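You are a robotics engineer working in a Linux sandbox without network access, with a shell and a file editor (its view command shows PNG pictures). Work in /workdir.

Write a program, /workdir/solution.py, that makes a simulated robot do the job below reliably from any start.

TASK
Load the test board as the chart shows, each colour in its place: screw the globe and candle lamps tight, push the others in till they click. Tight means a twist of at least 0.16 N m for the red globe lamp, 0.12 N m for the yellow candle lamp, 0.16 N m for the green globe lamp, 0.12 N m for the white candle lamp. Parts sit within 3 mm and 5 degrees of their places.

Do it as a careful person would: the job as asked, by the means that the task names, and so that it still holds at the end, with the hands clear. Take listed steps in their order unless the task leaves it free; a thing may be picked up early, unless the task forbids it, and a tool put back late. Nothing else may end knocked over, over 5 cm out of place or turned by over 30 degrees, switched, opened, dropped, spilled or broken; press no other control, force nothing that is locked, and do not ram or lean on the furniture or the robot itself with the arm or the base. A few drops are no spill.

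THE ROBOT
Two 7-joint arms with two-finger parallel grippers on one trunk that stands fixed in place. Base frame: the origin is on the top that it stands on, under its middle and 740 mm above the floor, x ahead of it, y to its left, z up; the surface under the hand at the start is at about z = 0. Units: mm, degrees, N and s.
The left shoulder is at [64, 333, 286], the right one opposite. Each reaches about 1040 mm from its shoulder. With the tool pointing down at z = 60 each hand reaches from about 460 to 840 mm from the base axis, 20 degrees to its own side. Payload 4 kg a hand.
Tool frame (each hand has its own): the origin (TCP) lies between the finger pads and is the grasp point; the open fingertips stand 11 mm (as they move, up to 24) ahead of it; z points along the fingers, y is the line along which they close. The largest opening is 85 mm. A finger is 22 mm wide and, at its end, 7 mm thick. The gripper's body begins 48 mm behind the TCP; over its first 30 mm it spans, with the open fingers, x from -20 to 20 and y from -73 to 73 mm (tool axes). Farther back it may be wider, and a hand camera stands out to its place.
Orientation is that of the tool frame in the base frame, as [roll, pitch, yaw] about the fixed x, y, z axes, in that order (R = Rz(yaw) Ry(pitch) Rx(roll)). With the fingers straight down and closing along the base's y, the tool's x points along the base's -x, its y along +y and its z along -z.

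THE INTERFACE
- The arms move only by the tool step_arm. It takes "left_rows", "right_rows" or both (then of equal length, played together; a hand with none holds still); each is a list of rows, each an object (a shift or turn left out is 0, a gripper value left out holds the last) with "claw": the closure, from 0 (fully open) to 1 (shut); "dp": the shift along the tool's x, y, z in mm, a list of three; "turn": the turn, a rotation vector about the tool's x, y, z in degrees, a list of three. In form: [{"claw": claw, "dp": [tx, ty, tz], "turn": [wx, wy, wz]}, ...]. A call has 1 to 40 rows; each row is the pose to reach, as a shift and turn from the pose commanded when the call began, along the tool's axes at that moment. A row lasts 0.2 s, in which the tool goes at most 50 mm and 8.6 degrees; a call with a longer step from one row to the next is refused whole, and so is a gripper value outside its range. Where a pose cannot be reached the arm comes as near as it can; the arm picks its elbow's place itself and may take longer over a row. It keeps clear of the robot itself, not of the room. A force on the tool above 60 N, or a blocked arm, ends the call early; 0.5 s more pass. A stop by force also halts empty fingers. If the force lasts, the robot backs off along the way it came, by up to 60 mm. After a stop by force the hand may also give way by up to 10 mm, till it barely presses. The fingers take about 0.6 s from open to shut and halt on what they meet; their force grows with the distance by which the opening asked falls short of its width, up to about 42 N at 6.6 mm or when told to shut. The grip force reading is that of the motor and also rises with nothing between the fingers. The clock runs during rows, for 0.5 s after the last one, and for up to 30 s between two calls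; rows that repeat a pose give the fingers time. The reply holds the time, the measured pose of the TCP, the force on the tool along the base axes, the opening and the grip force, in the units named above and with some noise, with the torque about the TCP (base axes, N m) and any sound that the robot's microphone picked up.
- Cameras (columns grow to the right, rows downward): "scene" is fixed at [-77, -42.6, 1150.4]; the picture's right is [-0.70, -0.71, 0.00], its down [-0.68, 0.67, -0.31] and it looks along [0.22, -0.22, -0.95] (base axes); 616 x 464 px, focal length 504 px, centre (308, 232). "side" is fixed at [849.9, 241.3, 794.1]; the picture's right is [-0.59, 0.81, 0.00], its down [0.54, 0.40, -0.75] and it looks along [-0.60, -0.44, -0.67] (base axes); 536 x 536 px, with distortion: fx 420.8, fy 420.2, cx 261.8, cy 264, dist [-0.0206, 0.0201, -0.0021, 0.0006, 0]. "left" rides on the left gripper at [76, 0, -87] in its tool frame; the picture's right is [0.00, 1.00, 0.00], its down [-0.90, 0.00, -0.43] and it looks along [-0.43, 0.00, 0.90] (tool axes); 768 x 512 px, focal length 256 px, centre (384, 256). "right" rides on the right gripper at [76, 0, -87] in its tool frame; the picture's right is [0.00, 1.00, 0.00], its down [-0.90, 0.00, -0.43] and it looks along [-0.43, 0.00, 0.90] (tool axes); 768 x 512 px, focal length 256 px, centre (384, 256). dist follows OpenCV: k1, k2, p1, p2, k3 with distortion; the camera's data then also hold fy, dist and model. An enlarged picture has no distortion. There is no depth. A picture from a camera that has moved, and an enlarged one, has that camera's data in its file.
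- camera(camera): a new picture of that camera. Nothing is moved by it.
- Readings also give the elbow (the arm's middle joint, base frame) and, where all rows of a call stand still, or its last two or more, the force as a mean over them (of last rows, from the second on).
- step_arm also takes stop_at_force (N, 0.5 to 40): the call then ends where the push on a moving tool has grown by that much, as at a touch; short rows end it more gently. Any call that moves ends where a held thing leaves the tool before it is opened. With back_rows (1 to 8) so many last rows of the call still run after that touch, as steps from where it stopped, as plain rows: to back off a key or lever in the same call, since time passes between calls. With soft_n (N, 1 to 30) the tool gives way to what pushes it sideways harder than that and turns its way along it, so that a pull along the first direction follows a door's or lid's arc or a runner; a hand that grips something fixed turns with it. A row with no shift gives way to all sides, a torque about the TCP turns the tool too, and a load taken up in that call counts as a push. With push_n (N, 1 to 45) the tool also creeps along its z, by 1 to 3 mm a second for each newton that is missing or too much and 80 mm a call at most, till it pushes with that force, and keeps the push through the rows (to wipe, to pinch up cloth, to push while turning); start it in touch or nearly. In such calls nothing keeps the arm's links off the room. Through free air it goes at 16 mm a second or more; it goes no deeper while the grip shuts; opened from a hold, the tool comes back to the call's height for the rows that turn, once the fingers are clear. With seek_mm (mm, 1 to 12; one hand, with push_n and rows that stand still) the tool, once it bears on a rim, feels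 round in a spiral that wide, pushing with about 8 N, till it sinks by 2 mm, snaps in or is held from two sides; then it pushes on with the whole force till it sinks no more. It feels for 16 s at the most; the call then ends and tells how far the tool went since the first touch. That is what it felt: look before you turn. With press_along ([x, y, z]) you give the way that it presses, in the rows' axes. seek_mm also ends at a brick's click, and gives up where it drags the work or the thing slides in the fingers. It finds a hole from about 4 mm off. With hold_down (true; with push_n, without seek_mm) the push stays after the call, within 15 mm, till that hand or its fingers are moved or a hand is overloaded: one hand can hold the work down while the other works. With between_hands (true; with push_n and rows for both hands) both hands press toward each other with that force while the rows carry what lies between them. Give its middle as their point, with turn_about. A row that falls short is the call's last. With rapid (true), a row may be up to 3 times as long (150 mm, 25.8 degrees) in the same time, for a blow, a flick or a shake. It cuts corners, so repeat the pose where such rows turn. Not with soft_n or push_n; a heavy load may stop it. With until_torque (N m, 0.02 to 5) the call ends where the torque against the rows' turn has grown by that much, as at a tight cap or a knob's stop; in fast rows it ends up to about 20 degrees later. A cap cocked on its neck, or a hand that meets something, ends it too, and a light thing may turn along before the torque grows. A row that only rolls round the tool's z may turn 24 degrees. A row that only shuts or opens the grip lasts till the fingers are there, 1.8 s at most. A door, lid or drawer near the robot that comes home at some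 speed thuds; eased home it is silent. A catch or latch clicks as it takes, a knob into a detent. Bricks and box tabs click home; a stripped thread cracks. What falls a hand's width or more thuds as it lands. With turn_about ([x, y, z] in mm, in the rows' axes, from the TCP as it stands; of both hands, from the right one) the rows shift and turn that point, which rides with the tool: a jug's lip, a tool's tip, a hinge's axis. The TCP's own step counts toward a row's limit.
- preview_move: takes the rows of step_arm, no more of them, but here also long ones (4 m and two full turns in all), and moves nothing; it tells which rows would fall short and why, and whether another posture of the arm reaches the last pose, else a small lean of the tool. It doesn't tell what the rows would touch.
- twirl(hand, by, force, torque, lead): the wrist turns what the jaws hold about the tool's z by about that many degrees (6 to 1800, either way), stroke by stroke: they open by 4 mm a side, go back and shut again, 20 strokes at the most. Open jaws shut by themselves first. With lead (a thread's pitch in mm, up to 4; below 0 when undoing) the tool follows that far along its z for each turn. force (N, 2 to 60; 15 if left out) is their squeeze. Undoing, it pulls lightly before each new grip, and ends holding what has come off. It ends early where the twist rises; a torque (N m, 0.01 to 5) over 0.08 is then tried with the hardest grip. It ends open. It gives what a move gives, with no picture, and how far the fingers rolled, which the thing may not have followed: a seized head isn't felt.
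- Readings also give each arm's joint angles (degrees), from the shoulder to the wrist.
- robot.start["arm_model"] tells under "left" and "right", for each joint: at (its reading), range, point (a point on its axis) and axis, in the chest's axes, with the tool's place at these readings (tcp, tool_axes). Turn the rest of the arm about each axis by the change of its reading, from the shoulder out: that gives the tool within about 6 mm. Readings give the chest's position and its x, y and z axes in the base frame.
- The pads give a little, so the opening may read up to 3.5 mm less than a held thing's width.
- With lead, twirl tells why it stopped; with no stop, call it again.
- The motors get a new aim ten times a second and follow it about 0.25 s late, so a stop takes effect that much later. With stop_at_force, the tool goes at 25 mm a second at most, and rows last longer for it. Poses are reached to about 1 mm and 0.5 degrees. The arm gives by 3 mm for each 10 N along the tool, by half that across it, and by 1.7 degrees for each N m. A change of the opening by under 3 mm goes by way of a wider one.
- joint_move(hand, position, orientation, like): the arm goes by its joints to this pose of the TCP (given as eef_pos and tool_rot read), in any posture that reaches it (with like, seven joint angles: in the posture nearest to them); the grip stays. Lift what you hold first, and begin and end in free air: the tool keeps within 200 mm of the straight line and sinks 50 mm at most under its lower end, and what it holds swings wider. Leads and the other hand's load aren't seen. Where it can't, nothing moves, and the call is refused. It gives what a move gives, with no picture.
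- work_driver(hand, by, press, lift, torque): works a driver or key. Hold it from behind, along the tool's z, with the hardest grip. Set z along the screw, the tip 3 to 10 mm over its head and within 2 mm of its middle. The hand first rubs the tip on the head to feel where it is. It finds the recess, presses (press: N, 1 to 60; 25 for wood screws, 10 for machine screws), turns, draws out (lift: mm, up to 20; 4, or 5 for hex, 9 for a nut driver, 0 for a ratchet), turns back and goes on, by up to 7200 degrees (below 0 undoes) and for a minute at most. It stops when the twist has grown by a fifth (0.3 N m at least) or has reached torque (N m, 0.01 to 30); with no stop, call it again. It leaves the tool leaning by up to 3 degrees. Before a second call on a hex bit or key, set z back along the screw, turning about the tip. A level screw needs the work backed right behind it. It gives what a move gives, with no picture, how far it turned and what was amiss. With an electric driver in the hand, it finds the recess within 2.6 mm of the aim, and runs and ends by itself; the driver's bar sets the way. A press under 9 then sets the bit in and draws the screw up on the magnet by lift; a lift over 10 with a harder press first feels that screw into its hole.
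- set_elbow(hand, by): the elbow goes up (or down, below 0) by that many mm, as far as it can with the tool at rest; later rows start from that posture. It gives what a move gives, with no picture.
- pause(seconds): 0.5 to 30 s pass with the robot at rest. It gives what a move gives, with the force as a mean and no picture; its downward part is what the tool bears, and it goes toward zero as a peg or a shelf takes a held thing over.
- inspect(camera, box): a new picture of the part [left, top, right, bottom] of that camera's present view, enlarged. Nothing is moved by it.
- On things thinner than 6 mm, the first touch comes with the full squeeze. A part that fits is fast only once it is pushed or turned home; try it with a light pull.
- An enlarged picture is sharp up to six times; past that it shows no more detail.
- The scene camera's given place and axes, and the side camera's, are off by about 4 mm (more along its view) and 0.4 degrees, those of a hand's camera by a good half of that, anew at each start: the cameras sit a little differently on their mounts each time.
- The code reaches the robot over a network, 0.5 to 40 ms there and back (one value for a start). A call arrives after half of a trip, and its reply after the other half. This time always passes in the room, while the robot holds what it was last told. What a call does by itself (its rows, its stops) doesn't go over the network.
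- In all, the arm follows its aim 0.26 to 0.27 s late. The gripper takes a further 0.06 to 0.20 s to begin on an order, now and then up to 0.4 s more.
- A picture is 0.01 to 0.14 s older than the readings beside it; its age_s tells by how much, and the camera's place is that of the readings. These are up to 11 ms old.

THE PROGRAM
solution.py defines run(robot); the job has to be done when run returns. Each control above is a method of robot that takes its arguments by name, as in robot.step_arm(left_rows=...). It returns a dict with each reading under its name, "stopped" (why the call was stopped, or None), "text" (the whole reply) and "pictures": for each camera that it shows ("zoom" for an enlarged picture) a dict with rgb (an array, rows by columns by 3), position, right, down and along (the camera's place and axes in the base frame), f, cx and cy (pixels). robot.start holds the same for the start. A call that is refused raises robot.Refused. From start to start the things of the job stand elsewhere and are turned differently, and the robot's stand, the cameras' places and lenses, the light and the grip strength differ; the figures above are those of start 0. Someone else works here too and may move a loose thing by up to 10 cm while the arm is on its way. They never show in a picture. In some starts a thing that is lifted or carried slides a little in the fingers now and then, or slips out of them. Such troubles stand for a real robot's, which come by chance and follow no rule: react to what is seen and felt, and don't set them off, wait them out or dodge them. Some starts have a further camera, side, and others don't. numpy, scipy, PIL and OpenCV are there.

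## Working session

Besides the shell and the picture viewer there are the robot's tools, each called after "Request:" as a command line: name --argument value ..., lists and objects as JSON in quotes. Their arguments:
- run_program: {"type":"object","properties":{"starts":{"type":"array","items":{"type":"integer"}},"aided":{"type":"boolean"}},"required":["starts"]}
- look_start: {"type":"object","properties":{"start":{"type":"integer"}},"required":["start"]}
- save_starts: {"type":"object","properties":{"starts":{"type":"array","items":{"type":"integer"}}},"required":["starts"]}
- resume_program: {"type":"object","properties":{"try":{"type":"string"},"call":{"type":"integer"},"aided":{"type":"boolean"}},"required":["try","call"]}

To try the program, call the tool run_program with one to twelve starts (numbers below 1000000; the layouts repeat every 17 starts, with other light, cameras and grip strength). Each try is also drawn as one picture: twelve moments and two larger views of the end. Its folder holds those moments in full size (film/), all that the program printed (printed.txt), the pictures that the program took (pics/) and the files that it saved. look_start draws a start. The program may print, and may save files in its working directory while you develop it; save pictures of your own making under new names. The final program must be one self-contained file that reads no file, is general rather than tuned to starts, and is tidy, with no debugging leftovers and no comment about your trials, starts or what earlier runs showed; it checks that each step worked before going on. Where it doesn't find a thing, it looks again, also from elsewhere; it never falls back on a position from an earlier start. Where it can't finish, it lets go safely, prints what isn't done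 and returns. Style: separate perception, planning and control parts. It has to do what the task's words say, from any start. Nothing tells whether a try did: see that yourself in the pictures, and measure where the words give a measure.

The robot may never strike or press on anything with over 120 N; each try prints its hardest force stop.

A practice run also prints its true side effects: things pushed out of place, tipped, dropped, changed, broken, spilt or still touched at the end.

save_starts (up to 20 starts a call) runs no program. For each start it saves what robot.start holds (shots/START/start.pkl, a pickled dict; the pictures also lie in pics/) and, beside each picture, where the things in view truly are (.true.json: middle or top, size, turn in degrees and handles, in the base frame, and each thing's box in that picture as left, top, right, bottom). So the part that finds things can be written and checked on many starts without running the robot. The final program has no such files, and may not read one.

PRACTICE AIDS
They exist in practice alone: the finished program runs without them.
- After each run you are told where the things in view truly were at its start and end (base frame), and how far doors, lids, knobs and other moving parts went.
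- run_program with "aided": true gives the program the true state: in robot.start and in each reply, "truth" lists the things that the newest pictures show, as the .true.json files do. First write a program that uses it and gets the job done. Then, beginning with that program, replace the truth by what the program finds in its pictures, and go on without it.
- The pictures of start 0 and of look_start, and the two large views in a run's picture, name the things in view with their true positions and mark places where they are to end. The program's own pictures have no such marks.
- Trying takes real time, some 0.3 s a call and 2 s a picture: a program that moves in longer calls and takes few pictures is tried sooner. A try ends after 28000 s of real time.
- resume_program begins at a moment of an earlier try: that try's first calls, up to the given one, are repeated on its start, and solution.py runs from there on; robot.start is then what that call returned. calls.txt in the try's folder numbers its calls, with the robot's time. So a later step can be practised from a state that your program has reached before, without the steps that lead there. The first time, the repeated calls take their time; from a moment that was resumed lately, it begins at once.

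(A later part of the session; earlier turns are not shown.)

```bash
cd /workdir; cat src/46_grasps.py src/48_sockets.py src/60_control.py
```

```text
@dataclass(eq=False)
class Grip:
    """A way to hold a lamp."""
    tool: np.ndarray        # in the lamp's frame
    hold: Hold
    cost: float
    opening: float = None   # with which the fingers come to it

    @property
    def lean(self):
        return angle_between(self.tool[:3, 2], -UP)


@dataclass(eq=False)
class Transfer:
    """A plan to take a lamp with one hand and to bring it to a target pose."""
    side: str
    grip: Grip
    target: np.ndarray
    into_socket: bool
    cost: float


def grips_on(kind, T):
    """The ways to close the jaws on a lamp in a pose. The tool may lean about the line of the jaws,
    and on a lamp that lies low the pads may bear near their ends."""
    level = heading(np.cross(T[2, :3], UP))
    for hold in kind.holds:
        bites = ((14, 0),) if stands(T) else ((14, 0), (9, 3), (6, 5), (4, 7), (3, 8.5), (0, 11))[:5 + hold.flat]
        directions = hold.directions or level + np.arange(0, 360, 15)
        leans = [lean for lean in LEANS if abs(lean) > 60 or not hold.on_base]
        for direction, lean, height in itertools.product(directions, leans, hold.heights):
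            frame = pose(UP * height) @ turn(UP * (direction - 90)) @ turn(X_AXIS * 180) @ turn(Y_AXIS * lean)
            rise = (T @ frame)[2, :3]
            if abs(rise[1]) > (0.75 if hold.directions else 0.3) or rise[2] > -0.4:
                continue
            cost = hold.cost + 0.2 * hold.heights.index(height) + 4 * abs(rise[1]) + 2 * (1 + rise[2])
            sight = angle_between(place(frame, HAND_CAMERA[:3, 3]) - kind.heart, UP)     # 0 shows only the lamp's top
            cost += 0.6 * (kind is SPOT and sight < 45) + 0.08 * max(26 - sight, 0)
            for i, (depth, aside) in enumerate(bites):
                shift = (np.sign(rise[0]) * aside * (abs(rise[0]) > 0.1), 0, depth - fingertip(hold.width))
                yield Grip(frame @ pose(shift), hold, cost + 0.15 * i ** 2 * (0.5 if hold.flat else 1))


def closes_freely(kind, grip):
    """Whether nothing of the hand meets a lamp before the pads come to its hold."""
    hand = place(grip.tool, hand_points(round(grip.hold.width + 2.5)))
    hand = hand[norm(hand[:, :2]) < 30]
    under_palm = PALM.distance(place(inverse(grip.tool), kind.skin)).min()
    return under_palm > 3 and not any(piece.contains(hand).any() for piece in kind.pieces)


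def way_out(tool, length):
    """A pose from which the fingers come to a tool pose: above it, in the plane of the pads."""
    return pose(unit(UP - tool[:3, 1] * tool[2, 1]) * length) @ tool


def above_lamp(kind, T, grip):
    """The tool pose on the way to a grip at which the fingertips are just clear of the lamp's top."""
    tips = place(T @ grip.tool, grid((-PAD_HALF_WIDTH, PAD_HALF_WIDTH), [0], [fingertip(grip.opening)]))
    return way_out(T @ grip.tool, place(T, kind.corners)[:, 2].max() - tips[:, 2].min() + 18)


def room_to_let_go(router, tool, width):
    """The least distance from any obstacle of a hand that opens at a pose and rises from it."""
    return router.clearance([raised(tool, h) for h in (0, 15, 35, 60, 90, 125)], width + RELEASE_GAP, limit=8.0)


class TransferPlanner:
    """Chooses a hand, a grip and a target pose for a lamp. The routers leave that lamp out.
    Some variety in the grips' costs keeps it from repeating a plan that has failed."""

    def __init__(self, kind, start, routers, states, variety=0):
        self.kind, self.start, self.routers, self.states, self.known = kind, start, routers, states, {}
        self.own = Obstacles(solid.moved(start) for solid in kind.solids)
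        random = np.random.default_rng(variety)
        self.grips = [replace(grip, cost=grip.cost + random.uniform(0, 0.4 * variety)) for grip in grips_on(kind, start)]

    def once(self, key, function, *arguments):
            self.known[key] = function(*arguments)

    def grip_penalty(self, side, grip):
        """Sets the opening for a grip and returns a cost for the lack of room around it; inf if it collides."""
        router, tool, width = self.routers[side], self.start @ grip.tool, grip.hold.width
        room = router.clearance([tool], width, limit=8.0)
        if room < 1.2 or not closes_freely(self.kind, grip):
            return np.inf
        options, corridor = [], np.array([way_out(tool, length) for length in (0, 10, 22, 36, 52, 70, 95, 125)])
        for extra in (22, 15, 9):
            points = place(corridor, hand_points(round(width + extra)))
            rooms = router.for_hand.distance(points, 8.0).min(1)
            if rooms.min() > 1.2 and rooms[4:].min() > 6 and self.own.distance(points[:4], 3.0).min() > 1.5:
                options.append((0.2 * (8 - min(rooms.min(), room)) + 0.06 * (22 - extra), width + extra))
                if rooms.min() >= room:
                    break
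        penalty, grip.opening = min(options, default=(np.inf, None))
        return penalty

    def target_penalty(self, side, tool, width):
        room = room_to_let_go(self.routers[side], tool, width)
        return 0.2 * (8 - room) if room > 1.0 else np.inf

    def reachable(self, targets, sides, into_socket):
        """(cost, side, grip's index, target's index) for the transfers with both ends within reach."""
        tools, found = np.array([grip.tool for grip in self.grips]).reshape(-1, 4, 4), []
        taking, placing = self.start @ tools[:, None], targets @ tools[:, None]
        lean = angle_between(placing[..., :3, 2], -UP)
        base = (lean / 40) ** 2 + [[np.inf if into_socket and g.hold.on_base else g.cost] for g in self.grips]
        base += (lean > 1) * (1.2 if self.kind.lead and into_socket else 0.2)
        for side in sides:
            model = self.routers[side].model
            strains = [np.maximum(model.strain(T), model.strain(raised(T, 70))) for T in (taking, placing)]
            costs = base + 2.5 * (strains[0] ** 2 + strains[1] ** 2) + np.abs(model.roll(placing) - model.roll(taking)) / 400
            costs += bool(self.kind.lead and into_socket) * (model.roll(placing) + 180) / 300
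            found += [(costs[g, t], side, g, t) for g, t in np.argwhere(np.maximum(*strains) < 0.95)]
        return found

    def approach(self, side, grip):
        """The path on which an arm comes to the lamp and lifts it, with its state at the end; or None."""
        router, tool = self.routers[side], self.start @ grip.tool
        state, lifting = replace(self.states[side], opening=grip.opening), [tool, way_out(tool, LIFT)]
        coming = router.with_solids(self.own.solids).route(state, above_lamp(self.kind, self.start, grip))
        joints = coming and router.follow(coming[1], lifting)
        return None if joints is None else (coming[0] + lifting, ArmState(lifting[-1], joints, grip.hold.width))

    def whole_path(self, side, grip, goal):
        """The path on which an arm takes the lamp and brings the tool to a goal, or None."""
        router, (coming, lifted) = self.routers[side], self.once((side, grip), self.approach, side, grip)
        carrying = router.route(lifted, raised(goal, HOVER), place(inverse(grip.tool), self.kind.skin))
        return coming + carrying[0] + [goal] if carrying and router.follow(carrying[1], [goal]) is not None else None

    def best(self, targets, into_socket, sides=SIDES, limit=np.inf):
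        """The cheapest transfer to one of some target poses that an arm can do from end to end, or None.
        Each comes up twice: to have the room at its ends checked, and to have its path checked."""
        queue = [(*entry, False) for entry in self.reachable(targets, sides, into_socket)] if len(targets) else []
        heapq.heapify(queue)
        failures = collections.Counter()
        while queue and queue[0][0] < limit and failures.total() < 60:
            cost, side, g, t, has_room = heapq.heappop(queue)
            grip, goal = self.grips[g], targets[t] @ self.grips[g].tool
            if not has_room:
                cost += self.once(grip, self.grip_penalty, side, grip)
                if cost < np.inf:
                    key = (np.round(goal, 1) + 0.0).tobytes(), grip.hold
                    cost += self.once(key, self.target_penalty, side, goal, grip.hold.width)
                    heapq.heappush(queue, (cost, side, g, t, True))
            elif failures[side, g] < 3 and self.once((side, grip), self.approach, side, grip):
                path = self.whole_path(side, grip, goal)
                if path and self.routers[side].approves(path):
                    return Transfer(side, grip, targets[t], into_socket, cost)
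                failures[side, g] += 1
        return None


def socket_targets(world, lamp):
    """The poses in which a lamp can go into its socket: a plug fits two ways, a thread any way."""
    seat = raised(world.seat(lamp), THREAD_TURNS * lamp.kind.lead)
    return np.array([seat @ turn(UP * yaw) for yaw in range(0, 360, 15 if lamp.kind.lead else 180)])


def resting_poses(world, lamp, upright):
    """Poses of a lamp, standing or lying and with all headings, on the roomiest parts of the bench."""
    spots = grid(spaced(150, 450, 25), world.board[1, 3] + spaced(-500, 500, 25), [15])
    room = obstacles_around(world, lamp).distance(spots, 120.0)
    spots = spots[distinct(spots, np.where(room > 55, room - norm(spots - lamp.pose[:3, 3]) / 50, -np.inf), 90, 10)]
    axis, tilt = lamp.pose[:3, 2], 0.0 if upright else lamp.kind.lying_tilt
    T = turn(swing(UP, axis) * (tilt / max(angle_between(UP, axis), 1e-6) - 1)) @ pose(axes=lamp.pose[:3, :3])
    T = T @ pose(-lamp.kind.heart)
    T = raised(T, -place(T, lamp.kind.corners)[:, 2].min())
    return np.array([flat_pose(x, y, yaw) @ T for x, y, _ in spots for yaw in range(0, 360, 30)]).reshape(-1, 4, 4)


def handiest(poses, kind, routers):
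    """Those poses of a lamp in which an arm can take it as it would hold it over its socket, the easiest first."""
    if not len(poses):
        return poses
    grips = [grip for grip in grips_on(kind, poses[0]) if grip.lean < 50]
    tools = poses[:, None] @ np.array([grip.tool for grip in sorted(grips, key=lambda grip: grip.cost)[:40]])
    strain = np.min([router.model.strain(tools).min(1) for router in routers.values()], axis=0)
    return poses[[i for i in np.argsort(strain, kind="stable") if strain[i] < 0.6]]


def plan_transfer(world, lamp, routers, states, sides):
    """A transfer of a lamp by one of some hands, rather by the first; or None. It goes into the socket or,
    where that is awkward or too early, to a pose from which it will be easy."""
    kind, upright = lamp.kind, stands(lamp.pose)
    planner = TransferPlanner(kind, lamp.pose, routers, states, max(lamp.tries - 1, 0))
    sockets = socket_targets(world, lamp)
    standing = resting_poses(world, lamp, True) if kind.steady and not upright else []
    limit = np.inf if upright else AWKWARD

    def by_way_of_bench():
        for T in handiest(resting_poses(world, lamp, upright), kind, routers)[:40]:
            if transfer := planner.best(T[None], False, sides):
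                later = TransferPlanner(kind, T, routers, states)
                if later.best(sockets, True, limit=limit) or later.best(standing, False, limit=limit):
                    return transfer
        return None

    direct = None
    if upright or not world.is_early(lamp):
        direct = planner.best(sockets, True, sides[:1], EASY) or planner.best(sockets, True, sides, limit)
    return (direct or planner.best(standing, False, sides, limit) or by_way_of_bench()
            or planner.best(sockets, True, sides))


def plan_putting_down(world, lamp, router, state, held):
    """A pose on a free part of the bench, like the one it was taken from, to which a held lamp can go; or None."""
    targets = resting_poses(world, lamp, stands(lamp.pose))
    tools = targets @ inverse(held)
    for i in np.argsort(router.effort(state, tools) + 20 * router.model.strain(tools) ** 2)[:40]:
        if room_to_let_go(router, tools[i], state.opening) > 1.0:
            route = router.route(state, raised(tools[i], HOVER), place(held, lamp.kind.skin))
            if route and router.follow(route[1], [tools[i]]) is not None:
                return targets[i]
    return None


def arm_effort(model, points):
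    """How hard it is for an arm to get to some points with its fingers straight down: above 1 it has to lean them."""
    tools = np.array([model.upright(point * (1, 1, 0) + UP * 90) for point in points])
    return (model.strain(tools) ** 2).sum() + norm(tools[:, :3, 3] - model.foot).sum() / 2000


def likely_side(models, points, active):
    """The side whose hand gets to some points most easily."""
    return min(models, key=lambda side: arm_effort(models[side], points) + 0.1 * (side != active))


def held_between_pads(held, grip):
    """The pose that a lamp takes in the tool's frame when the jaws close: in their middle, and square to them."""
    planned, point = inverse(grip.tool), UP * grip.tool[2, 3]
    if grip.hold.flat:
        held = turn(swing(held[:3, :3] @ grip.tool[:3, 1], Y_AXIS), place(held, point)) @ held
    return pose(Y_AXIS * (place(planned, point) - place(held, point))) @ held


def plan_rise(model, state, top):
    """A path straight up to some height, or as far as the arm can go. The tool leans on the way only if it has to."""
    path, tool, joints = [], state.tool, state.joints
    for step in np.diff(spaced(0, max(top - tool[2, 3], 0), 20)):
        choices = (way_out(tool, step) @ turn(7 * lean) for lean in (0 * UP, Y_AXIS, -Y_AXIS, X_AXIS, -X_AXIS))
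        tool, result = next(((T, result) for T in choices if (result := model.follow(joints, [T]))), (None, None))
        if result is None:
            break
        path, joints = path + [tool], result[0]
    return path


def plan_catch(router, state, seat, lead):
    """Tool poses that turn a held lamp about its socket's axis, by up to a quarter turn, so that its thread takes."""
    path, joints = [], state.joints
    for angle in range(6, 91, 6):
        tool = raised(turn(UP * -angle, seat[:3, 3]) @ state.tool, -lead * angle / 360)
        joints = router.follow(joints, [tool])
        if joints is None or router.model.strain(tool) > 0.97 or room_to_let_go(router, tool, state.opening) < 2:
            break
        path.append(tool)
    return path


def roll_room(router, state, sign):
    """By how many degrees the tool can roll one way (1 or -1) from where it is."""
    joints, angle, roll = state.joints, 0.0, router.model.roll(state.tool)
    while sign * roll + angle < 140:
        joints = router.follow(joints, [state.tool @ turn(UP * sign * (angle + 10))])
        if joints is None or np.abs(joints[6] - router.model.limits[6]).min() < 15:
            break
        angle += 10
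    return angle


def screwing_pose(model, lamp, roll):
    """The tool pose in which the jaws are round an upright lamp, right on its axis."""
    hold = lamp.kind.holds[0]
    return model.upright(lamp.pose[:3, 3] + UP * (hold.heights[0] + fingertip(hold.width) - 14), roll)


# ======================================================================================
# Control
# ======================================================================================

TOUCH_FORCE, PRESS_FORCE = 4.0, 14.0
SCREWING_SQUEEZE = 3.6      # mm; with this grip the pads slip on a lamp before it is overtightened


class Setback(Exception):
    """A step did not work as planned."""


class Hand:
    """Moves one arm and keeps its newest readings."""

    def __init__(self, robot, side, readings):
        self.robot, self.side, self.readings = robot, side, readings
        self.model = ArmModel(robot.start, side)
        self.sounds = ""        # all that was heard since it was last cleared
        self.stuck = False      # whether its posture kept it from following a path

    def call(self, name, **arguments):
        try:
            reply = getattr(self.robot, name)(**arguments)
        except self.robot.Refused as refusal:
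            raise Setback(f"a call was refused ({refusal})") from refusal
        self.readings.update(reply)
        self.sounds += str(reply.get("heard", ""))
        return reply

    def read(self, name):
        return np.array(self.readings[f"{self.side}_{name}"], float)

    @property
    def tool(self):
        return pose(self.read("eef_pos"), Rotation.from_euler("xyz", self.read("tool_rot"), degrees=True).as_matrix())

    @property
    def opening(self):
        return float(np.clip(self.read("width"), 0, FULL_OPENING))

    @property
    def state(self):
        return ArmState(self.tool, self.read("joint angles"), self.opening)

    @property
    def solids(self):
        return self.model.solids(self.read("joint angles"))

    @property
    def cramped(self):
        """Whether the arm is stuck, has its shoulder joints wound far against each other, or its wrist flipped."""
        joints = self.read("joint angles")
        return self.stuck or abs(joints[2]) > 75 or joints[5] < 0

    def rows(self, path, opening=None):
        steps = inverse(self.tool) @ np.array(path)
        rows = [{"dp": T[:3, 3].tolist(), "turn": v.tolist()} for T, v in zip(steps, unwound(map(turn_vector, steps)))]
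        if opening is not None:
            rows[0]["claw"] = float(np.clip(1 - opening / FULL_OPENING, 0, 1))
        return rows

    def play(self, rows, **options):
        """Runs rows; returns why they were stopped, or None."""
        return self.call("step_arm", **{f"{self.side}_rows": rows}, **options)["stopped"]

    def approves(self, path):
        """Asks the robot whether the arm would get along a path, as far as that stays short of a full turn."""
        rows = self.rows(path[::-(len(path) // 40 + 1)][::-1])
        rows = list(itertools.takewhile(lambda row: norm(row["turn"]) < 320, rows))
        try:
            return "every row is in reach" in self.call("preview_move", **{f"{self.side}_rows": rows})["text"]
        except Setback:
            return True

    def travel(self, path, opening=None):
        """Follows a path through free air."""
        while path:
            turned = np.cumsum([0] + [norm(turn_vector(inverse(a) @ b)) for a, b in zip(path, path[1:30])])
            count = int((turned < 160).sum())
            stop = self.play(self.rows(sweep(self.tool, path[0], shift=49, angle=8.5) + path[1:count], opening))
            if stop:
                raise Setback(f"a move was stopped ({stop})")
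            if not self.is_at(path[count - 1], 12.0):
                self.stuck = True
                raise Setback("the arm fell short of a pose")
            path, opening = path[count:], None

    def is_at(self, goal, within):
        """Whether the tool is within so many mm and degrees of a pose."""
        error = inverse(self.tool) @ goal
        return max(norm(error[:3, 3]), norm(turn_vector(error))) < within

    def rise(self, height=LOOK_HEIGHTS[0]):
        """Takes the fingers straight up until they are above all lamps, or as far as the arm can go."""
        path = plan_rise(self.model, self.state, height)
        if path and (stop := self.play(self.rows(path))):
            raise Setback(f"a move was stopped ({stop})")

    def swing_to(self, state):
        """Moves the arm by its joints to a state high above the bench; returns whether it found a way."""
        angles = Rotation.from_matrix(state.tool[:3, :3]).as_euler("xyz", degrees=True)
        with contextlib.suppress(Setback):
            self.call("joint_move", hand=self.side, position=state.tool[:3, 3].tolist(), orientation=angles.tolist(),
                      like=state.joints.tolist())
            self.stuck = False
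            return True
        return False

    def move_to(self, goal, step=25.0):
        self.travel(sweep(self.tool, goal, shift=step))

    def settle(self, goal, within=0.6, tries=3):
        """Corrects the tool's pose until it is close to a goal."""
        for _ in range(tries):
            if not self.is_at(goal, within):
                self.move_to(goal)

    def feel_to(self, goal, force=TOUCH_FORCE, step=4.0):
        """Moves slowly to a goal, or until it touches something; returns how many mm before the goal that was."""
        shift = max(step, norm(goal[:3, 3] - self.tool[:3, 3]) / 38)
        stop = self.play(self.rows(sweep(self.tool, goal, shift=shift)), stop_at_force=force)
        return norm(goal[:3, 3] - self.tool[:3, 3]) if stop else 0.0

    def press_down(self, force, **options):
        self.play([{}] * 4, push_n=force, press_along=(-self.tool[2, :3]).tolist(), **options)

    def set_opening(self, opening):
        self.play(self.rows([self.tool], opening))

    def holds(self, width):
        return -5.0 < self.opening - width < 3.0

    def roll_by(self, angle, lead=0.0, **options):
        """Rolls the tool about its own z, going ahead by a lead for each turn; returns why it was stopped, or None."""
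        angles = np.linspace(0, angle, int(abs(angle) / 15) + 2)[1:]
        return self.play([{"dp": [0, 0, lead * a / 360], "turn": [0, 0, a]} for a in angles], **options)

    def twist_further(self, angle):
        """Turns the tool on a little and returns the torque with which it then twists what it holds."""
        self.play([{"turn": [0, 0, angle]}] * 4)
        return -self.read("torque") @ self.tool[:3, 2]

    def tighten(self, angle, lead, torque):
        """Turns what is held by up to an angle, in small steps once it gets snug; returns whether a torque was reached."""
        end, snug = self.model.roll(self.tool) + angle, False
        for _ in range(16):
            left = end - self.model.roll(self.tool)
            if left < 4:
                break
            if not snug:
                snug = self.roll_by(left, lead, until_torque=0.1) is not None
            elif (twist := self.twist_further(3.5)) >= torque:
                return True
            else:
                snug = twist > 0.07
        return False

    def lift_elbow(self):
        if self.model.elbow_drop(self.read("joint angles")) > 35:
            self.call("set_elbow", hand=self.side, by=300)


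class Eyes:
    """Takes pictures and makes views of them."""

    def __init__(self, robot, hands):
        self.robot, self.hands = robot, hands
        self.optics = {side: Optics(HAND_CAMERA) for side in SIDES}
        self.optics["scene"] = Optics(camera_pose(robot.start["pictures"]["scene"]))

    def view(self, camera, picture):
        arms = [solid for side, hand in self.hands.items() for solid in hand.solids[:2 if side == camera else None]]
        carrier = (self.hands[camera].tool, self.hands[camera].opening) if camera in SIDES else ()
        return View(picture, self.optics[camera], arms, *carrier)

    def wide(self, camera):
        return self.view(camera, self.robot.camera(camera=camera)["pictures"][camera])

    def zoom(self, side, points, margin=12.0):
        """An enlarged view of some points, with a margin in mm around them."""
        frame = zoom_frame(self.hands[side].tool, points, margin)
        return self.view(side, self.robot.inspect(camera=side, box=frame)["pictures"]["zoom"])

    def balance(self, views):
        """Sets the colours of each camera from its wide views."""
        for optics in self.optics.values():
            optics.balance([view.rgb for view in views if view.optics is optics])
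        for view in views:
            view.forget_labels()
```

```bash
cd /workdir; cat src/70_scout.py src/78_run.py
```

```text
# ======================================================================================
# The job
# ======================================================================================

class Cell:
    """The robot with what it knows of its bench."""

    def __init__(self, robot):
        readings = dict(robot.start)
        self.hands = {side: Hand(robot, side, readings) for side in SIDES}
        self.models = {side: hand.model for side, hand in self.hands.items()}
        self.eyes = Eyes(robot, self.hands)
        self.world = World([model.column for model in self.models.values()])
        self.active = None      # the side of the hand at work

    def other(self, hand):
        return self.hands[SIDES[hand.side == SIDES[0]]]

    def router(self, hand, without=(), socket=None):
        return Router(self.world, hand.model, self.other(hand).solids, without, socket, hand.approves)

    def park(self, hand):
        """Draws an arm up and out of the way, and gives it an easy posture."""
        goal = plan_parking(self.world, hand.model)
        if not hand.is_at(goal.tool, 20.0):
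            path = None if hand.stuck else self.router(hand).way_to(hand.state, goal.tool)
            hand.travel(path) if path else hand.rise(SWING_HEIGHT)
        if hand.cramped or not hand.is_at(goal.tool, 20.0):
            if not hand.swing_to(goal) and any(map(hand.swing_to, stopovers(hand.model))):
                hand.swing_to(goal)

    def engage(self, side):
        """Parks the other arm and returns the hand that is to work."""
        hand, self.active = self.hands[side], side
        self.park(self.other(hand))
        if hand.cramped:
            self.park(hand)
        hand.lift_elbow()
        return hand

    def nearest_hand(self, points):
        return self.engage(likely_side(self.models, points, self.active))


class Scout:
    """Moves the cameras about to find the things on the bench and to measure them."""

    def __init__(self, cell):
        self.cell, self.world, self.eyes = cell, cell.world, cell.eyes
        self.visited = []

    def survey(self):
        """Finds the board, reads the chart and finds the lamps."""
        for hand in self.cell.hands.values():
            hand.rise(SURVEY_HEIGHT)
        views = [self.eyes.wide(camera) for camera in self.eyes.optics]
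        self.eyes.balance(views)
        find_fixtures(self.world, views)
        views += self.overview(self.bench_cells())
        self.eyes.balance(views)
        find_fixtures(self.world, views)
        if self.world.board is None or self.world.chart is None:
            raise Setback("the board and its chart were not found")
        views += self.board_views()
        calibrate(self.world, views)
        measure_chart(self.world, views)
        find_carriers(self.world, views)
        self.read_chart(views)
        for lamp in sorted(self.world.lamps, key=lambda lamp: (lamp.colour not in HUES, lamp.colour)):
            merit, T = LampSearch(self.world, lamp, views).find()
            lamp.pose = T if merit > DOUBTFUL else None

    def bench_cells(self):
        middle, half = (0, 700) if self.world.board is None else (self.world.board[1, 3], 520)
        return grid(spaced(60, 560, 60), middle + spaced(-half, half, 60), [30])

    def overview(self, cells, close=False):
        """Yields views from new places until each of some cells has been shown about three times."""
        need = np.full(len(cells), 3.0)
        distances = {side: norm(cells - model.foot) for side, model in self.cell.models.items()}
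        for side in sorted(SIDES, key=lambda side: distances[side].mean()):
            own = distances[side] < np.minimum(*distances.values()) + 150
            if not own.any() or need[own].mean() < 0.5:
                continue
            hand = self.cell.engage(side)
            for _ in range(6):
                state = replace(hand.state, opening=FULL_OPENING)
                path = plan_overview(self.cell.router(hand), state, cells[own], need[own], self.visited[-12:])
                if not path:
                    break
                hand.travel(path, FULL_OPENING)
                hand.lift_elbow()
                self.visited.append(hand.tool)
                view = self.eyes.zoom(side, cells, 40) if close else self.eyes.wide(side)
                need = np.maximum(need - well_seen(view, cells), 0)
                yield view

    def look(self, hand, points, slant, wish, lamp=None):
        """Brings a hand's camera to where it sees some points, or a lamp's plug, well; returns whether it could."""
        blockers = Obstacles(self.world.solids([lamp]) + self.world.columns + self.cell.other(hand).solids)
        details = plug_points(lamp) if lamp and lamp.kind.plug_top else points
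        state = replace(hand.state, opening=FULL_OPENING)
        path = plan_look(self.cell.router(hand), state, points, slant, wish, blockers, details)
        hand.travel(path, FULL_OPENING)
        return bool(path)

    def socket_tops(self):
        return place(self.world.board, [(x, y, kind.socket_top + 6) for kind, x, y in SOCKETS])

    def board_views(self):
        """Close views of the sockets from above by both hands, each with its camera turned three ways."""
        tops, views = self.socket_tops(), []
        for side in sorted(SIDES, key=lambda side: side != self.cell.active):
            hand, own = self.cell.engage(side), []
            near = tops[np.argsort(norm(tops - hand.model.foot))[:5]]
            for _ in range(3):
                if self.look(hand, near, 15, turned_otherwise(own)):
                    own.append(self.eyes.zoom(side, near, 30))
            views += own
        return views

    def read_chart(self, views):
        cells = place(self.world.chart @ SHEET, [(x, y, 5) for x, y in CHART_CELLS])
        looks = []
        while not read_chart(self.world, looks or views):
            hand = self.cell.nearest_hand([self.world.board[:3, 3]])
            if len(looks) > 3 or not self.look(hand, cells, 55, from_other_sides(looks, cells.mean(0))):
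                raise Setback("the chart could not be read")
            looks.append(self.eyes.zoom(hand.side, cells, 30))

    def find_again(self, lamp):
        """Looks for a lamp near its last place, then farther around, then all over the bench."""
        views = []
        for reach in (130.0, 300.0, None) if lamp.last_seen is not None else (None,):
            centre = reach and lamp.last_seen * (1, 1, 0)
            cells = centre + grid(*[np.linspace(-reach, reach, 5)] * 2, [30]) if reach else self.bench_cells()
            merit, T = 0.0, None
            for view in self.overview(cells, close=True):
                views.append(view)
                if len(views) > 2:
                    merit, T = LampSearch(self.world, lamp, views).find(centre, reach)
                if merit > SURE:
                    break
            if merit > (LIKELY if reach else DOUBTFUL):
                lamp.pose = T
                return
        raise Setback(f"the {lamp} was not found")

    def missing(self, view, lamps):
        """Those of some lamps that a view doesn't show in their places."""
        near = [lamp for lamp in lamps if lamp.pose is not None and norm(lamp.pose[:3, 3] - view.eye) < 500]
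        return [lamp for lamp in near if presence(self.world, lamp, view) < ABSENT]

    def examine(self, hand, lamp):
        """Measures a lamp from close by, from several sides if it lies or has a plug; returns the views."""
        kind, views = lamp.kind, []
        count = 3 if not stands(lamp.pose) else 2 if kind.plug_top else 1

        def look_at_lamp(wish):
            if not self.look(hand, lamp.points, 35 if count == 1 else 55, wish, lamp) and lamp.tries < MANY_TRIES:
                hand.stuck = True
                raise Setback(f"the camera did not get a close view of the {lamp}")
            if not views:
                self.check_others(self.eyes.wide(hand.side), lamp)
            views.append(self.eyes.zoom(hand.side, lamp.points, 12 if stands(lamp.pose) else 25))
            self.check_presence(lamp, views[-1])

        while len(views) < 5:
            look_at_lamp(from_other_sides(views, lamp.points.mean(0)))
            if len(views) < count:
                continue
            if not stands(lamp.pose):
                merit, T = LampSearch(self.world, lamp, views).find(place(lamp.pose, kind.heart), 40.0)
                lamp.pose = T if merit > DOUBTFUL else lamp.pose
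            self.measure(lamp, views)
            if not kind.plug_top:
                return views
            clearness, lamp.pose = find_plug(lamp, lamp.pose, views, obstacles_around(self.world, lamp))
            if clearness > CLEAR_PLUG:
                break
        look_at_lamp(edge_on(lamp.pose))
        lamp.pose = find_plug(lamp, lamp.pose, views, obstacles_around(self.world, lamp))[1]
        return views

    def check_others(self, view, lamp):
        """Makes sure that the other loose lamps are still where the paths take them to be."""
        moved = self.missing(view, [other for other in self.world.lamps
                                    if other is not lamp and not other.done and other.tries < FEW_TRIES])
        for other in moved:
            other.tries += 1
            other.lose()
        if moved:
            raise Setback(f"the {moved[0]} is no longer where it was")

    def check_presence(self, lamp, view):
        if self.missing(view, [lamp]):
            lamp.lose()
            raise Setback(f"the {lamp} is no longer where it was")

    def measure(self, lamp, views):
        """Refines a lamp's pose, and makes sure that it is the lamp of that colour."""
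        quality, T = measure_lamp(self.world, lamp, views)
        if quality < (FAIR_FIT if lamp.tries < FEW_TRIES else POOR_FIT):
            lamp.lose()
            raise Setback(f"the {lamp} could not be measured")
        if colour_lead(lamp, T, views, obstacles_around(self.world, lamp)) < -0.4:
            twin = self.world.twin(lamp)
            lamp.lose(None if twin.done or twin.pose is None else twin.pose[:3, 3])
            twin.pose = twin.pose if twin.done else T
            raise Setback(f"the {twin} was taken for the {lamp}")
        lamp.pose = T

    def check_board(self):
        """Looks over the board once more and forgets the lamps that are not in their sockets after all."""
        tops = self.socket_tops()
        hand = self.cell.nearest_hand(tops)
        if self.look(hand, tops + UP * 40, 15, turned_otherwise([])):
            for lamp in self.missing(self.eyes.zoom(hand.side, tops + UP * 40, 40), self.world.lamps):
                lamp.tries += 1
                lamp.lose()


def next_lamp(cell):
    """The lamp to work on. Lost ones are found first. Threads come before plugs, but before both come lamps that are
    in the way. Those that lie or are hard to reach come first, while there is most room. Troublesome ones wait."""
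    world = cell.world
    blocked = [lamp for lamp in world.lamps if lamp.blocked and lamp.pose is not None]

    def rank(lamp):
        troubled = lamp.tries >= MANY_TRIES
        if lamp.pose is None:
            return troubled, -1
        in_the_way = lamp.tries < FEW_TRIES and world.lies_by_threads(lamp)
        in_the_way |= any(norm(other.points - lamp.points[:, None]).min() < 80 for other in blocked)
        ends = [lamp.pose[:3, 3], world.seat(lamp)[:3, 3]]
        side = likely_side(cell.models, ends, cell.active)
        return (troubled, lamp.blocked, not lamp.threaded, not in_the_way, not lamp.kind.lead, stands(lamp.pose),
                arm_effort(cell.models[side], ends) < 1.1, side != cell.active)

    return min((lamp for lamp in world.lamps if not lamp.done and lamp.tries < MOST_TRIES), key=rank, default=None)


def load_board(cell):
    scout = Scout(cell)
    loader = Loader(cell, scout)

    def attempt(step, *arguments):
        try:
            step(*arguments)
        except Setback as setback:
            print(f"Setback: {setback}.")
            loader.recover()
            return False
        return True

    if any(attempt(scout.survey) for _ in range(4)):
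        while lamp := next_lamp(cell):
            if not attempt(loader.advance, lamp):
                lamp.tries += 1
            if not next_lamp(cell):
                attempt(scout.check_board)
    for hand in cell.hands.values():
        attempt(cell.park, hand)


def run(robot):
    cell = Cell(robot)
    load_board(cell)
    left = [str(lamp) for lamp in cell.world.lamps if not lamp.done]
    print("Not done: " + ", ".join(left) + "." if left else "All lamps are in their sockets.")
```

```bash
cd /workdir; cat src/74_loader.py; cat dev/tail_log.py; cat dev/tail_drop.py; cat dev/job.py
```

```text
@dataclass(eq=False)
class Load:
    """A lamp in a hand."""
    hand: Hand
    lamp: Lamp
    hold: Hold
    held: np.ndarray        # the lamp's pose in the tool's frame

    @property
    def pose(self):
        return self.hand.tool @ self.held

    def tool_for(self, T):
        return T @ inverse(self.held)


class Loader:
    """Puts lamps into their sockets."""

    def __init__(self, cell, scout):
        self.cell, self.scout, self.world, self.eyes = cell, scout, cell.world, cell.eyes
        self.load = None

    def advance(self, lamp):
        """Does the next step for a lamp. A setback may leave it anywhere on the way."""
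        if lamp.pose is None:
            self.scout.find_again(lamp)
            height = self.world.height_in_socket(lamp)
            if height is not None:
                lamp.done, lamp.threaded = lamp.felt_home and height < 4, bool(lamp.kind.lead) and stands(lamp.pose)
                lamp.pose = raised(self.world.seat(lamp), max(height, 0)) if lamp.done or lamp.threaded else lamp.pose
        elif lamp.threaded:
            self.screw_home(lamp)
        else:
            self.bring(lamp)

    def bring(self, lamp):
        """Takes a lamp to its socket, or to a place from which it can be taken there."""
        lamp.felt_home = False
        hand = self.cell.nearest_hand([lamp.pose[:3, 3], self.world.seat(lamp)[:3, 3]])
        views = self.scout.examine(hand, lamp)
        transfer = self.plan(lamp, (hand.side, self.cell.other(hand).side))
        if transfer and transfer.side != hand.side:
            transfer = self.plan(lamp, (transfer.side,)) or self.plan(lamp, (hand.side,))
        if not transfer:
            lamp.blocked = self.cell.hands[self.cell.active].stuck = True
            raise Setback(f"no way was found to move the {lamp}")
        self.pick(self.cell.hands[transfer.side], lamp, transfer.grip, views)
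        for other in self.world.lamps:
            other.blocked = False
        if not transfer.into_socket:
            lamp.tries += 1
            self.set_down(transfer.target)
            return
        self.carry(transfer.target, lamp.socket)
        if lamp.kind.lead:
            self.start_thread(transfer.target)
        else:
            self.plug_in(transfer.target)

    def plan(self, lamp, sides):
        """Engages the first of some hands, and plans a transfer of a lamp by one of them."""
        hand = self.cell.engage(sides[0])
        other, parked = self.cell.other(hand), hand.model.solids(plan_parking(self.world, hand.model).joints)
        routers = {hand.side: self.cell.router(hand, [lamp], lamp.socket),
                   other.side: Router(self.world, other.model, parked, [lamp], lamp.socket)}
        return plan_transfer(self.world, lamp, routers, {hand.side: hand.state, other.side: other.state}, sides)

    def go(self, hand, router, goal, load=None, opening=None):
        path = router.way_to(replace(hand.state, opening=opening or hand.opening), goal, load)
        if not path:
            hand.stuck = True
            raise Setback("no clear way was found")
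        hand.travel(path, opening)

    def pick(self, hand, lamp, grip, views):
        """Comes down on a lamp, measuring it again on the way, closes the jaws on it and lifts it."""
        planned = lamp.pose @ grip.tool

        def measure_again():
            views.append(self.eyes.zoom(hand.side, lamp.points))
            self.scout.check_presence(lamp, views[-1])
            self.scout.measure(lamp, views)
            change = inverse(planned) @ lamp.pose @ grip.tool
            if norm(change[:3, 3]) > 6 or norm(turn_vector(change)) > 10:
                raise Setback(f"the {lamp} is not quite where it was")

        self.go(hand, self.cell.router(hand), above_lamp(lamp.kind, lamp.pose, grip), opening=grip.opening)
        measure_again()
        hand.settle(above_lamp(lamp.kind, lamp.pose, grip), within=1.5, tries=1)
        if hand.feel_to(lamp.pose @ grip.tool) > 4:
            raise Setback(f"the hand met something on its way to the {lamp}")
        measure_again()
        hand.settle(lamp.pose @ grip.tool, within=0.8)
        if not hand.is_at(lamp.pose @ grip.tool, 3.0):
            raise Setback(f"the hand did not get to the {lamp}")
        held = inverse(hand.tool) @ lamp.pose
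        hand.set_opening(0)
        if not hand.holds(grip.hold.width):
            hand.set_opening(grip.opening)
            lamp.lose()
            raise Setback(f"the fingers did not close on the {lamp} as they should")
        self.load = Load(hand, lamp, grip.hold, held_between_pads(held, grip))
        if hand.feel_to(way_out(hand.tool, LIFT), force=12) > 6:
            self.check_grip()
            self.let_go(lamp.pose)
            lamp.lose()
            raise Setback(f"the {lamp} did not come free")
        self.look_at_load()

    def check_grip(self):
        if not self.load.hand.holds(self.load.hold.width):
            raise Setback(f"the {self.load.lamp} is not in the fingers as it should be")

    def look_at_load(self):
        """Measures how the lamp sits in the fingers."""
        load = self.load
        self.check_grip()
        view = self.eyes.zoom(load.hand.side, place(load.pose, load.lamp.kind.corners), 16)
        quality, held = measure_held(self.world, load.lamp, view, load.held)
        if quality > POOR_FIT:
            load.held = held

    def carry(self, target, socket=None):
        load = self.load
        router = self.cell.router(load.hand, [load.lamp], socket)
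        self.go(load.hand, router, raised(load.tool_for(target), HOVER), place(load.held, load.lamp.kind.skin))

    def enter(self, target):
        """Lowers the held lamp toward a pose in its socket until it touches; returns how far above that pose it stops."""
        load = self.load
        self.look_at_load()
        goal = load.tool_for(target)
        above = raised(goal, load.lamp.kind.socket_top - target[2, 3] + 6)
        load.hand.move_to(above)
        load.hand.settle(above)
        load.hand.feel_to(raised(goal, -6), step=2.5)
        self.check_grip()
        return load.pose[2, 3] - target[2, 3]

    def withdraw(self, target):
        hand = self.load.hand
        hand.move_to(raised(hand.tool, target[2, 3] + HOVER - 10 - self.load.pose[2, 3]))

    def plug_in(self, target):
        """Pushes the held lamp in until it clicks. If it stays on the rim, it feels for the opening."""
        hand, lamp = self.load.hand, self.load.lamp
        for seek in (3, 3, 5, 5):
            hand.sounds = ""
            if self.enter(target) < 3.5 or "snap" in hand.sounds:
                hand.press_down(PRESS_FORCE)
            if "snap" not in hand.sounds:
                hand.press_down(PRESS_FORCE, seek_mm=seek)
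            if "snap" in hand.sounds:
                lamp.felt_home = True
                self.let_go(target)
                self.confirm(hand, lamp)
                return
            self.withdraw(target)
        raise Setback(f"the {lamp} did not click in")

    def start_thread(self, target):
        """Sets the held lamp into its socket and turns it so that its thread takes."""
        hand, lamp = self.load.hand, self.load.lamp
        for seek in (0, 0) if lamp.tries < 2 else (0, 4, 4):
            if self.enter(target) > 5 and seek:
                hand.press_down(8, seek_mm=seek)
            if self.load.pose[2, 3] - target[2, 3] <= 5:
                break
            self.withdraw(target)
        else:
            raise Setback(f"the {lamp} did not go into its socket")
        path = plan_catch(self.cell.router(hand, [lamp], lamp.socket), hand.state, target, lamp.kind.lead)
        if path:
            hand.play(hand.rows(path), until_torque=0.15)
        lamp.threaded = True
        self.let_go(raised(target, -lamp.kind.lead * len(path) / 60))

    def screw_home(self, lamp):
        """Turns a lamp whose thread has taken, stroke by stroke, until it is tight."""
        hand, kind = self.cell.hands[self.cell.active], lamp.kind
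        if angle_between(hand.tool[:3, 2], -UP) > 8 or norm(hand.tool[:3, 3] - place(lamp.pose, kind.heart)) > 30:
            hand = self.reach_round(lamp)
        width, router = kind.holds[0].width, self.cell.router(hand, [lamp], lamp.socket)
        for stroke in range(9):
            hand.settle(screwing_pose(hand.model, lamp, hand.model.roll(hand.tool)), within=1.5, tries=1)
            hand.roll_by(-roll_room(router, hand.state, -1))
            hand.settle(screwing_pose(hand.model, lamp, hand.model.roll(hand.tool)), within=0.8, tries=2)
            hand.set_opening(width - SCREWING_SQUEEZE if stroke < 5 else 0)
            start = hand.model.roll(hand.tool)
            present = hand.holds(width) and hand.opening > width - SCREWING_SQUEEZE + 1.2
            lamp.felt_home = present and hand.tighten(roll_room(router, hand.state, 1), kind.lead, 2 * kind.tight)
            sunk = kind.lead * (hand.model.roll(hand.tool) - start) / 360
            lamp.pose = raised(lamp.pose, -min(sunk, lamp.pose[2, 3] - SEAT_HEIGHT))
            hand.set_opening(width + RELEASE_GAP)
            if lamp.felt_home:
                lamp.pose = self.world.seat(lamp)
                self.confirm(hand, lamp)
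                return
            if not present:
                break
        lamp.lose()
        raise Setback(f"the {lamp} did not get tight")

    def reach_round(self, lamp):
        """Puts the open jaws of a hand round a lamp in its socket, from straight above."""
        self.cell.hands[self.cell.active].rise()
        hand = self.cell.nearest_hand([lamp.pose[:3, 3]])
        opening, router = lamp.kind.holds[0].width + 22, self.cell.router(hand, [lamp], lamp.socket)
        goal = max((screwing_pose(hand.model, lamp, roll) for roll in (-90, -60, -120, -30, 0, 30, 60, 90)),
                   key=lambda tool: router.clearance([tool], opening, limit=6.0))
        self.go(hand, self.cell.router(hand), raised(goal, 60), opening=opening)
        self.scout.check_presence(lamp, self.eyes.zoom(hand.side, lamp.points))
        hand.settle(raised(goal, 60), within=1.5, tries=1)
        if hand.feel_to(goal) > 4:
            lamp.lose()
            raise Setback(f"the hand met something on its way to the {lamp}")
        return hand

    def let_go(self, T):
        """Opens the jaws on the held lamp, which is now in a pose."""
        load, self.load = self.load, None
        load.lamp.pose = T
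        load.hand.set_opening(load.hold.width + RELEASE_GAP)

    def confirm(self, hand, lamp):
        """Takes the hand up, and looks whether the lamp is home in its socket."""
        hand.rise()
        lamp.done = stands_there(self.world, lamp, self.eyes.zoom(hand.side, lamp.points))
        if not lamp.done:
            lamp.lose()
            raise Setback(f"the {lamp} does not look home in its socket")

    def set_down(self, target):
        """Lowers the held lamp onto the bench and lets go of it."""
        hand = self.load.hand
        self.carry(target)
        self.look_at_load()
        goal = self.load.tool_for(target)
        hand.move_to(raised(goal, 10))
        hand.settle(raised(goal, 10))
        hand.feel_to(raised(goal, -5), force=2.5, step=1.5)
        self.let_go(target)
        hand.rise()

    def recover(self):
        """After a setback: puts down what is held, takes the hands up, and frees an arm that is stuck."""
        load = self.load
        for _ in range(2):
            if self.load and load.hand.holds(load.hold.width):
                with contextlib.suppress(Setback):
                    load.hand.rise()
                    router = self.cell.router(load.hand, [load.lamp])
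                    target = plan_putting_down(self.world, load.lamp, router, load.hand.state, load.held)
                    self.set_down(load.lamp.pose if target is None else target)
        if self.load:
            self.load = None
            load.lamp.lose(load.hand.tool[:3, 3])
            with contextlib.suppress(Setback):
                if load.hand.opening > 3:
                    load.hand.feel_to(raised(load.hand.tool, -150))
                load.hand.set_opening(load.hold.width + RELEASE_GAP)
        for hand in self.cell.hands.values():
            with contextlib.suppress(Setback):
                hand.rise()
                if hand.stuck:
                    self.cell.park(hand)




# ---- development logging (not part of the final program) ----
import pickle, time, traceback
np.set_printoptions(precision=1, suppress=True, linewidth=200)
_out = open('dev.txt', 'w', buffering=1); _print = print; _S = dict(n=0, t=0, truth={}, tag='', log=[], cell=None)
def dev(*a): _out.write(f"[{_S['n']} {_S['t']:.0f}s] " + ' '.join(str(x) for x in a) + '\n')
def print(*a): dev('PRINT', *a); _print(*a)
class _Proxy:
    def __init__(s, r): s.r = r; s.start = r.start; s.Refused = r.Refused; s.last = dict(r.start); s.truth(r.start)
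    def truth(s, o):
        for t in o.get('truth', []):
            if t['name'].endswith('lamp'): _S['truth'][t['name'].split()[0]] = dict(t, n=_S['n'])
    def __getattr__(s, name):
        def f(**k):
            if _S['t'] > 2800: raise RuntimeError('dev time limit')
            try: o = getattr(s.r, name)(**k)
            except s.r.Refused as e: dev('REFUSED', name, e); raise
            _S['n'] += 1; _S['t'] = o.get('t', _S['t']); s.last.update(o); s.truth(o)
            if name == 'preview_move':
                if 'every row is in reach' not in o['text']: dev('    PREVIEW', list(k)[0][0], len(list(k.values())[0]), o['text'][:260].replace('\n', ' | '))
                return o
            odd = {a: str(b)[:200] for a, b in o.items() if not a.startswith(('left_', 'right_', 'chest', 'truth', 'pictures', 'text', 'stopped')) and a not in ('t', 'taken') and 'allow a turn' not in a and 'times; it has' not in a}
            opts = {a: (np.round(b, 2) if not isinstance(b, str) else b) for a, b in k.items() if not a.endswith('rows')}
            side = 'left' if 'left_rows' in k else 'right' if 'right_rows' in k else None
            if side and (opts or odd or o['stopped'] or 'claw' in k[side + '_rows'][0]):
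                dev('   ', side[0], len(k[side + '_rows']), opts, 'p', o[side + '_eef_pos'], 'w', o[side + '_width'], 'F', o[side + '_contact_force'], 'Tz', o[side + '_torque'][2], (o['stopped'] or '')[11:80], {a[:24]: b for a, b in odd.items()} or '')
            elif odd: dev('   ', name, odd)
            if o.get('pictures') and name in ('camera', 'inspect'):
                key, p = list(o['pictures'].items())[0]; c = _S['cell']
                _S['log'].append(dict(n=_S['n'], key=key, cam=k['camera'], box=k.get('box'), tag=_S['tag'], pic={a: b for a, b in p.items() if a != 'rgb'},
                    state={a: b for a, b in s.last.items() if a not in ('pictures', 'arm_model', 'text')}, lamps={l.colour: l.pose for l in c.world.lamps},
                    held=_S.get('loader') and _S['loader'].load and (_S['loader'].load.lamp.colour, _S['loader'].load.held, _S['loader'].load.hold.width)))
            return o
        return f
def _err(lamp, T):
    t = _S['truth'].get(lamp.colour)
    if T is None: return 'None'
    s = f"tip {T[:3, 3]} tilt {angle_between(T[:3, 2], UP):.1f} yaw {heading(T[:3, 0]):.1f}"
    if t:
        c = lamp.kind.corners; s += f" ERR({_S['n'] - t['n']}) {place(T, (c.min(0) + c.max(0)) / 2) - t['centre']} tilt {t.get('tilt')} dyaw {wrap(heading(T[:3, 0]) - t['yaw'], 180):.1f}"
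    return s
def _wrap(owner, name, after=None, tag=False):
    g = owner if isinstance(owner, dict) else None; f = g[name] if g else getattr(owner, name)
    def w(*a, **k):
        old = _S['tag']; t = time.process_time()
        if tag: _S['tag'] = name + ''.join(':' + x.colour for x in a if isinstance(x, Lamp)); dev('>>', _S['tag'])
        try: r = f(*a, **k)
        finally: _S['tag'] = old
        if after and (m := after(r, *a, **k)): dev('  ', name, m, f'cpu {time.process_time() - t:.1f}')
        return r
    g.__setitem__(name, w) if g else setattr(owner, name, w)
_G = globals()
for _c, _names in ((Scout, 'survey board_views read_chart find_again examine check_board'), (Loader, 'pick carry plug_in start_thread screw_home reach_round confirm set_down recover')):
    for _n in _names.split(): _wrap(_c, _n, tag=True)
_wrap(Cell, '__init__', lambda r, s, robot: _S.update(cell=s)); _wrap(Loader, '__init__', lambda r, s, *a: _S.update(loader=s))
_wrap(_G, 'calibrate', lambda r, w, v: f"{w.board[:2, 3]} {heading(w.board[:3, 0]):.2f} " + ' '.join(f'{k}{o.correction[:3, 3]}{turn_vector(o.correction)}' for k, o in _S['cell'].eyes.optics.items()))
_wrap(LampSearch, 'find', lambda r, s, *a: f"{s.lamp.colour} {r[0]:.2f} {_err(s.lamp, r[1])}")
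_wrap(_G, 'measure_lamp', lambda r, w, l, v, *a, **k: f"{l.colour} {len(v)} q {r[0]:.2f} {_err(l, r[1])}")
_wrap(_G, 'measure_held', lambda r, w, l, v, h, *a, **k: f"{l.colour} q {r[0]:.2f} d {r[1][:3, 3] - h[:3, 3]} {turn_vector(r[1] @ inverse(h))} {_err(l, v.tool @ r[1])}")
_wrap(_G, 'find_plug', lambda r, l, *a: f'{l.colour} {r[0]:.1f} {_err(l, r[1])}')
_wrap(Hand, 'swing_to', lambda r, s, *a: f'{s.side} {s.tool[:3, 3]}')
_wrap(_G, 'stands_there', lambda r, w, l, v, *a, **k: f"{l.colour} {r} {_err(l, l.pose)}")
_wrap(_G, 'presence', lambda r, w, l, v: r != 0 and r < 0.1 and f"{l.colour} {r:.2f} {_err(l, l.pose)}")
_wrap(_G, 'plan_transfer', lambda r, *a, **k: r and f"{r.side} {'socket' if r.into_socket else r.target[:3, 3]} lean {r.grip.lean:.0f} w {r.grip.hold.width} open {r.grip.opening} at {r.grip.tool[:3, 3]} cost {r.cost:.1f}" or 'None')
_wrap(Hand, 'twist_further', lambda r, *a: f'{r:.2f}')
_wrap(Loader, 'enter', lambda r, s, T: f'{r:.1f} off {s.load.pose[:2, 3] - T[:2, 3]}')
_run = run
def run(robot):
    try: _run(_Proxy(robot))
    except Exception: dev(traceback.format_exc()); _print(traceback.format_exc()[-600:])
    finally:
        w = _S['cell'].world; dev('END cpu', round(time.process_time()))
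        pickle.dump(dict(log=_S['log'], start={k: v for k, v in robot.start.items() if k != 'pictures'}, world=(w.board, w.chart, w.crate, w.carriers), sockets={l.colour: l.socket for l in w.lamps},
                         optics={k: vars(o) for k, o in _S['cell'].eyes.optics.items()}), open('job.pkl', 'wb'))

_carry = Loader.carry
_rng = np.random.default_rng(); _dropped = []
def _c(self, target, socket=None):
    load = self.load
    if socket is None or load.lamp.colour in _dropped or len(_dropped) >= 3 or _rng.random() > 0.4: return _carry(self, target, socket)
    _dropped.append(load.lamp.colour)
    router = self.cell.router(load.hand, [load.lamp], socket)
    path = router.way_to(load.hand.state, raised(load.tool_for(target), HOVER), place(load.held, load.lamp.kind.skin))
    load.hand.travel(path[:int(_rng.uniform(0, 1) * len(path))])
    dev('DROP', load.lamp.colour, load.pose[:3, 3])
    load.hand.set_opening(load.hold.width + 10); load.hand.set_opening(0)
    raise Setback('injected drop')
Loader.carry = _c
from data import *
from sol import *
import sol, os
np.set_printoptions(precision=1,suppress=True,linewidth=200)
class J:
    def __init__(s,run):
        s.dir=f'/workdir/runs/{run}'; s.D=D=pickle.load(open(s.dir+'/job.pkl','rb')); s.log=D['log']; s.by={l['n']:l for l in s.log}
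        s.M={k:ArmModel(D['start'],k) for k in SIDES}; s.w=w=World([s.M[k].column for k in SIDES]); w.board,w.chart,w.crate,w.carriers=D['world']
        s.op={k:Optics(**{'mount':HAND_CAMERA if k!='scene' else camera_pose([l for l in s.log if l['cam']=='scene'][0]['pic']),**v}) for k,v in D['optics'].items()}; s.L={l.colour:l for l in w.lamps}
        for l,f in zip(s.log,[f for f in sorted(glob.glob(s.dir+'/pics/*.png'),key=lambda f:int(os.path.basename(f).split('_')[0])) if '/000_' not in f]): l['file']=f
        for l in w.lamps: l.socket=D['sockets'][l.colour]
    def rgb(s,l): return cv2.imread(l['file'])[:,:,::-1].copy()
    def view(s,n):
        l=s.by[n]; st=l['state']; c=l['cam']; arms=[]
        for k in SIDES:
            so=s.M[k].solids(np.array(st[k+'_joint angles'])); arms+=so if k!=c else so[:2]
        v=View(dict(l['pic'],rgb=s.rgb(l)),s.op[c],arms,*((tool_of(st,c),min(st[c+'_width'],85)) if c!='scene' else ())); v.n=n; v.cam=c; v.l=l
        if c!='scene': v.reading=tool_of(st,c)
        return v
    def at(s,n):
        for l in s.w.lamps: l.pose=s.by[n]['lamps'][l.colour]
    def truth(s,n,col):
        for t in s.by[n]['state'].get('truth',[]):
            if t['name'].startswith(col) and t['name'].endswith('lamp'): return t
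    def true_pose(s,n,col):
        t=s.truth(n,col); k=s.L[col].kind
        return t and flat_pose(*t['centre'][:2],t['yaw'],t['foot_top_z'][0])
def crop_on(v,lamp,T,draw=True,size=384,edges=None,pad=8):
    px=v.project(place(T,lamp.kind.corners)); c=(px.min(0)+px.max(0))/2; k=size/(np.ptp(px,axis=0).max()+2*pad/v.pixel_size(T[:3,3]))
    M=np.array([[k,0,size/2-k*c[0]],[0,k,size/2-k*c[1]]]); a=cv2.warpAffine(v.rgb,M,(size,size),flags=cv2.INTER_CUBIC)
    if draw:
        for pc in lamp.kind.pieces:
            h=cv2.convexHull((((v.project(place(T,pc.corners))-c)*k+size/2)*16).astype(np.int32)); cv2.polylines(a,[h],True,(255,0,255),1,cv2.LINE_AA,4)
    if edges:
        for p,w in zip(edges.found,edges.strength):
            q=((p-c)*k+size/2).round().astype(int); cv2.circle(a,tuple(map(int,q)),1,(255,255,0) if w>.3 else (255,0,0),-1)
    return a
```

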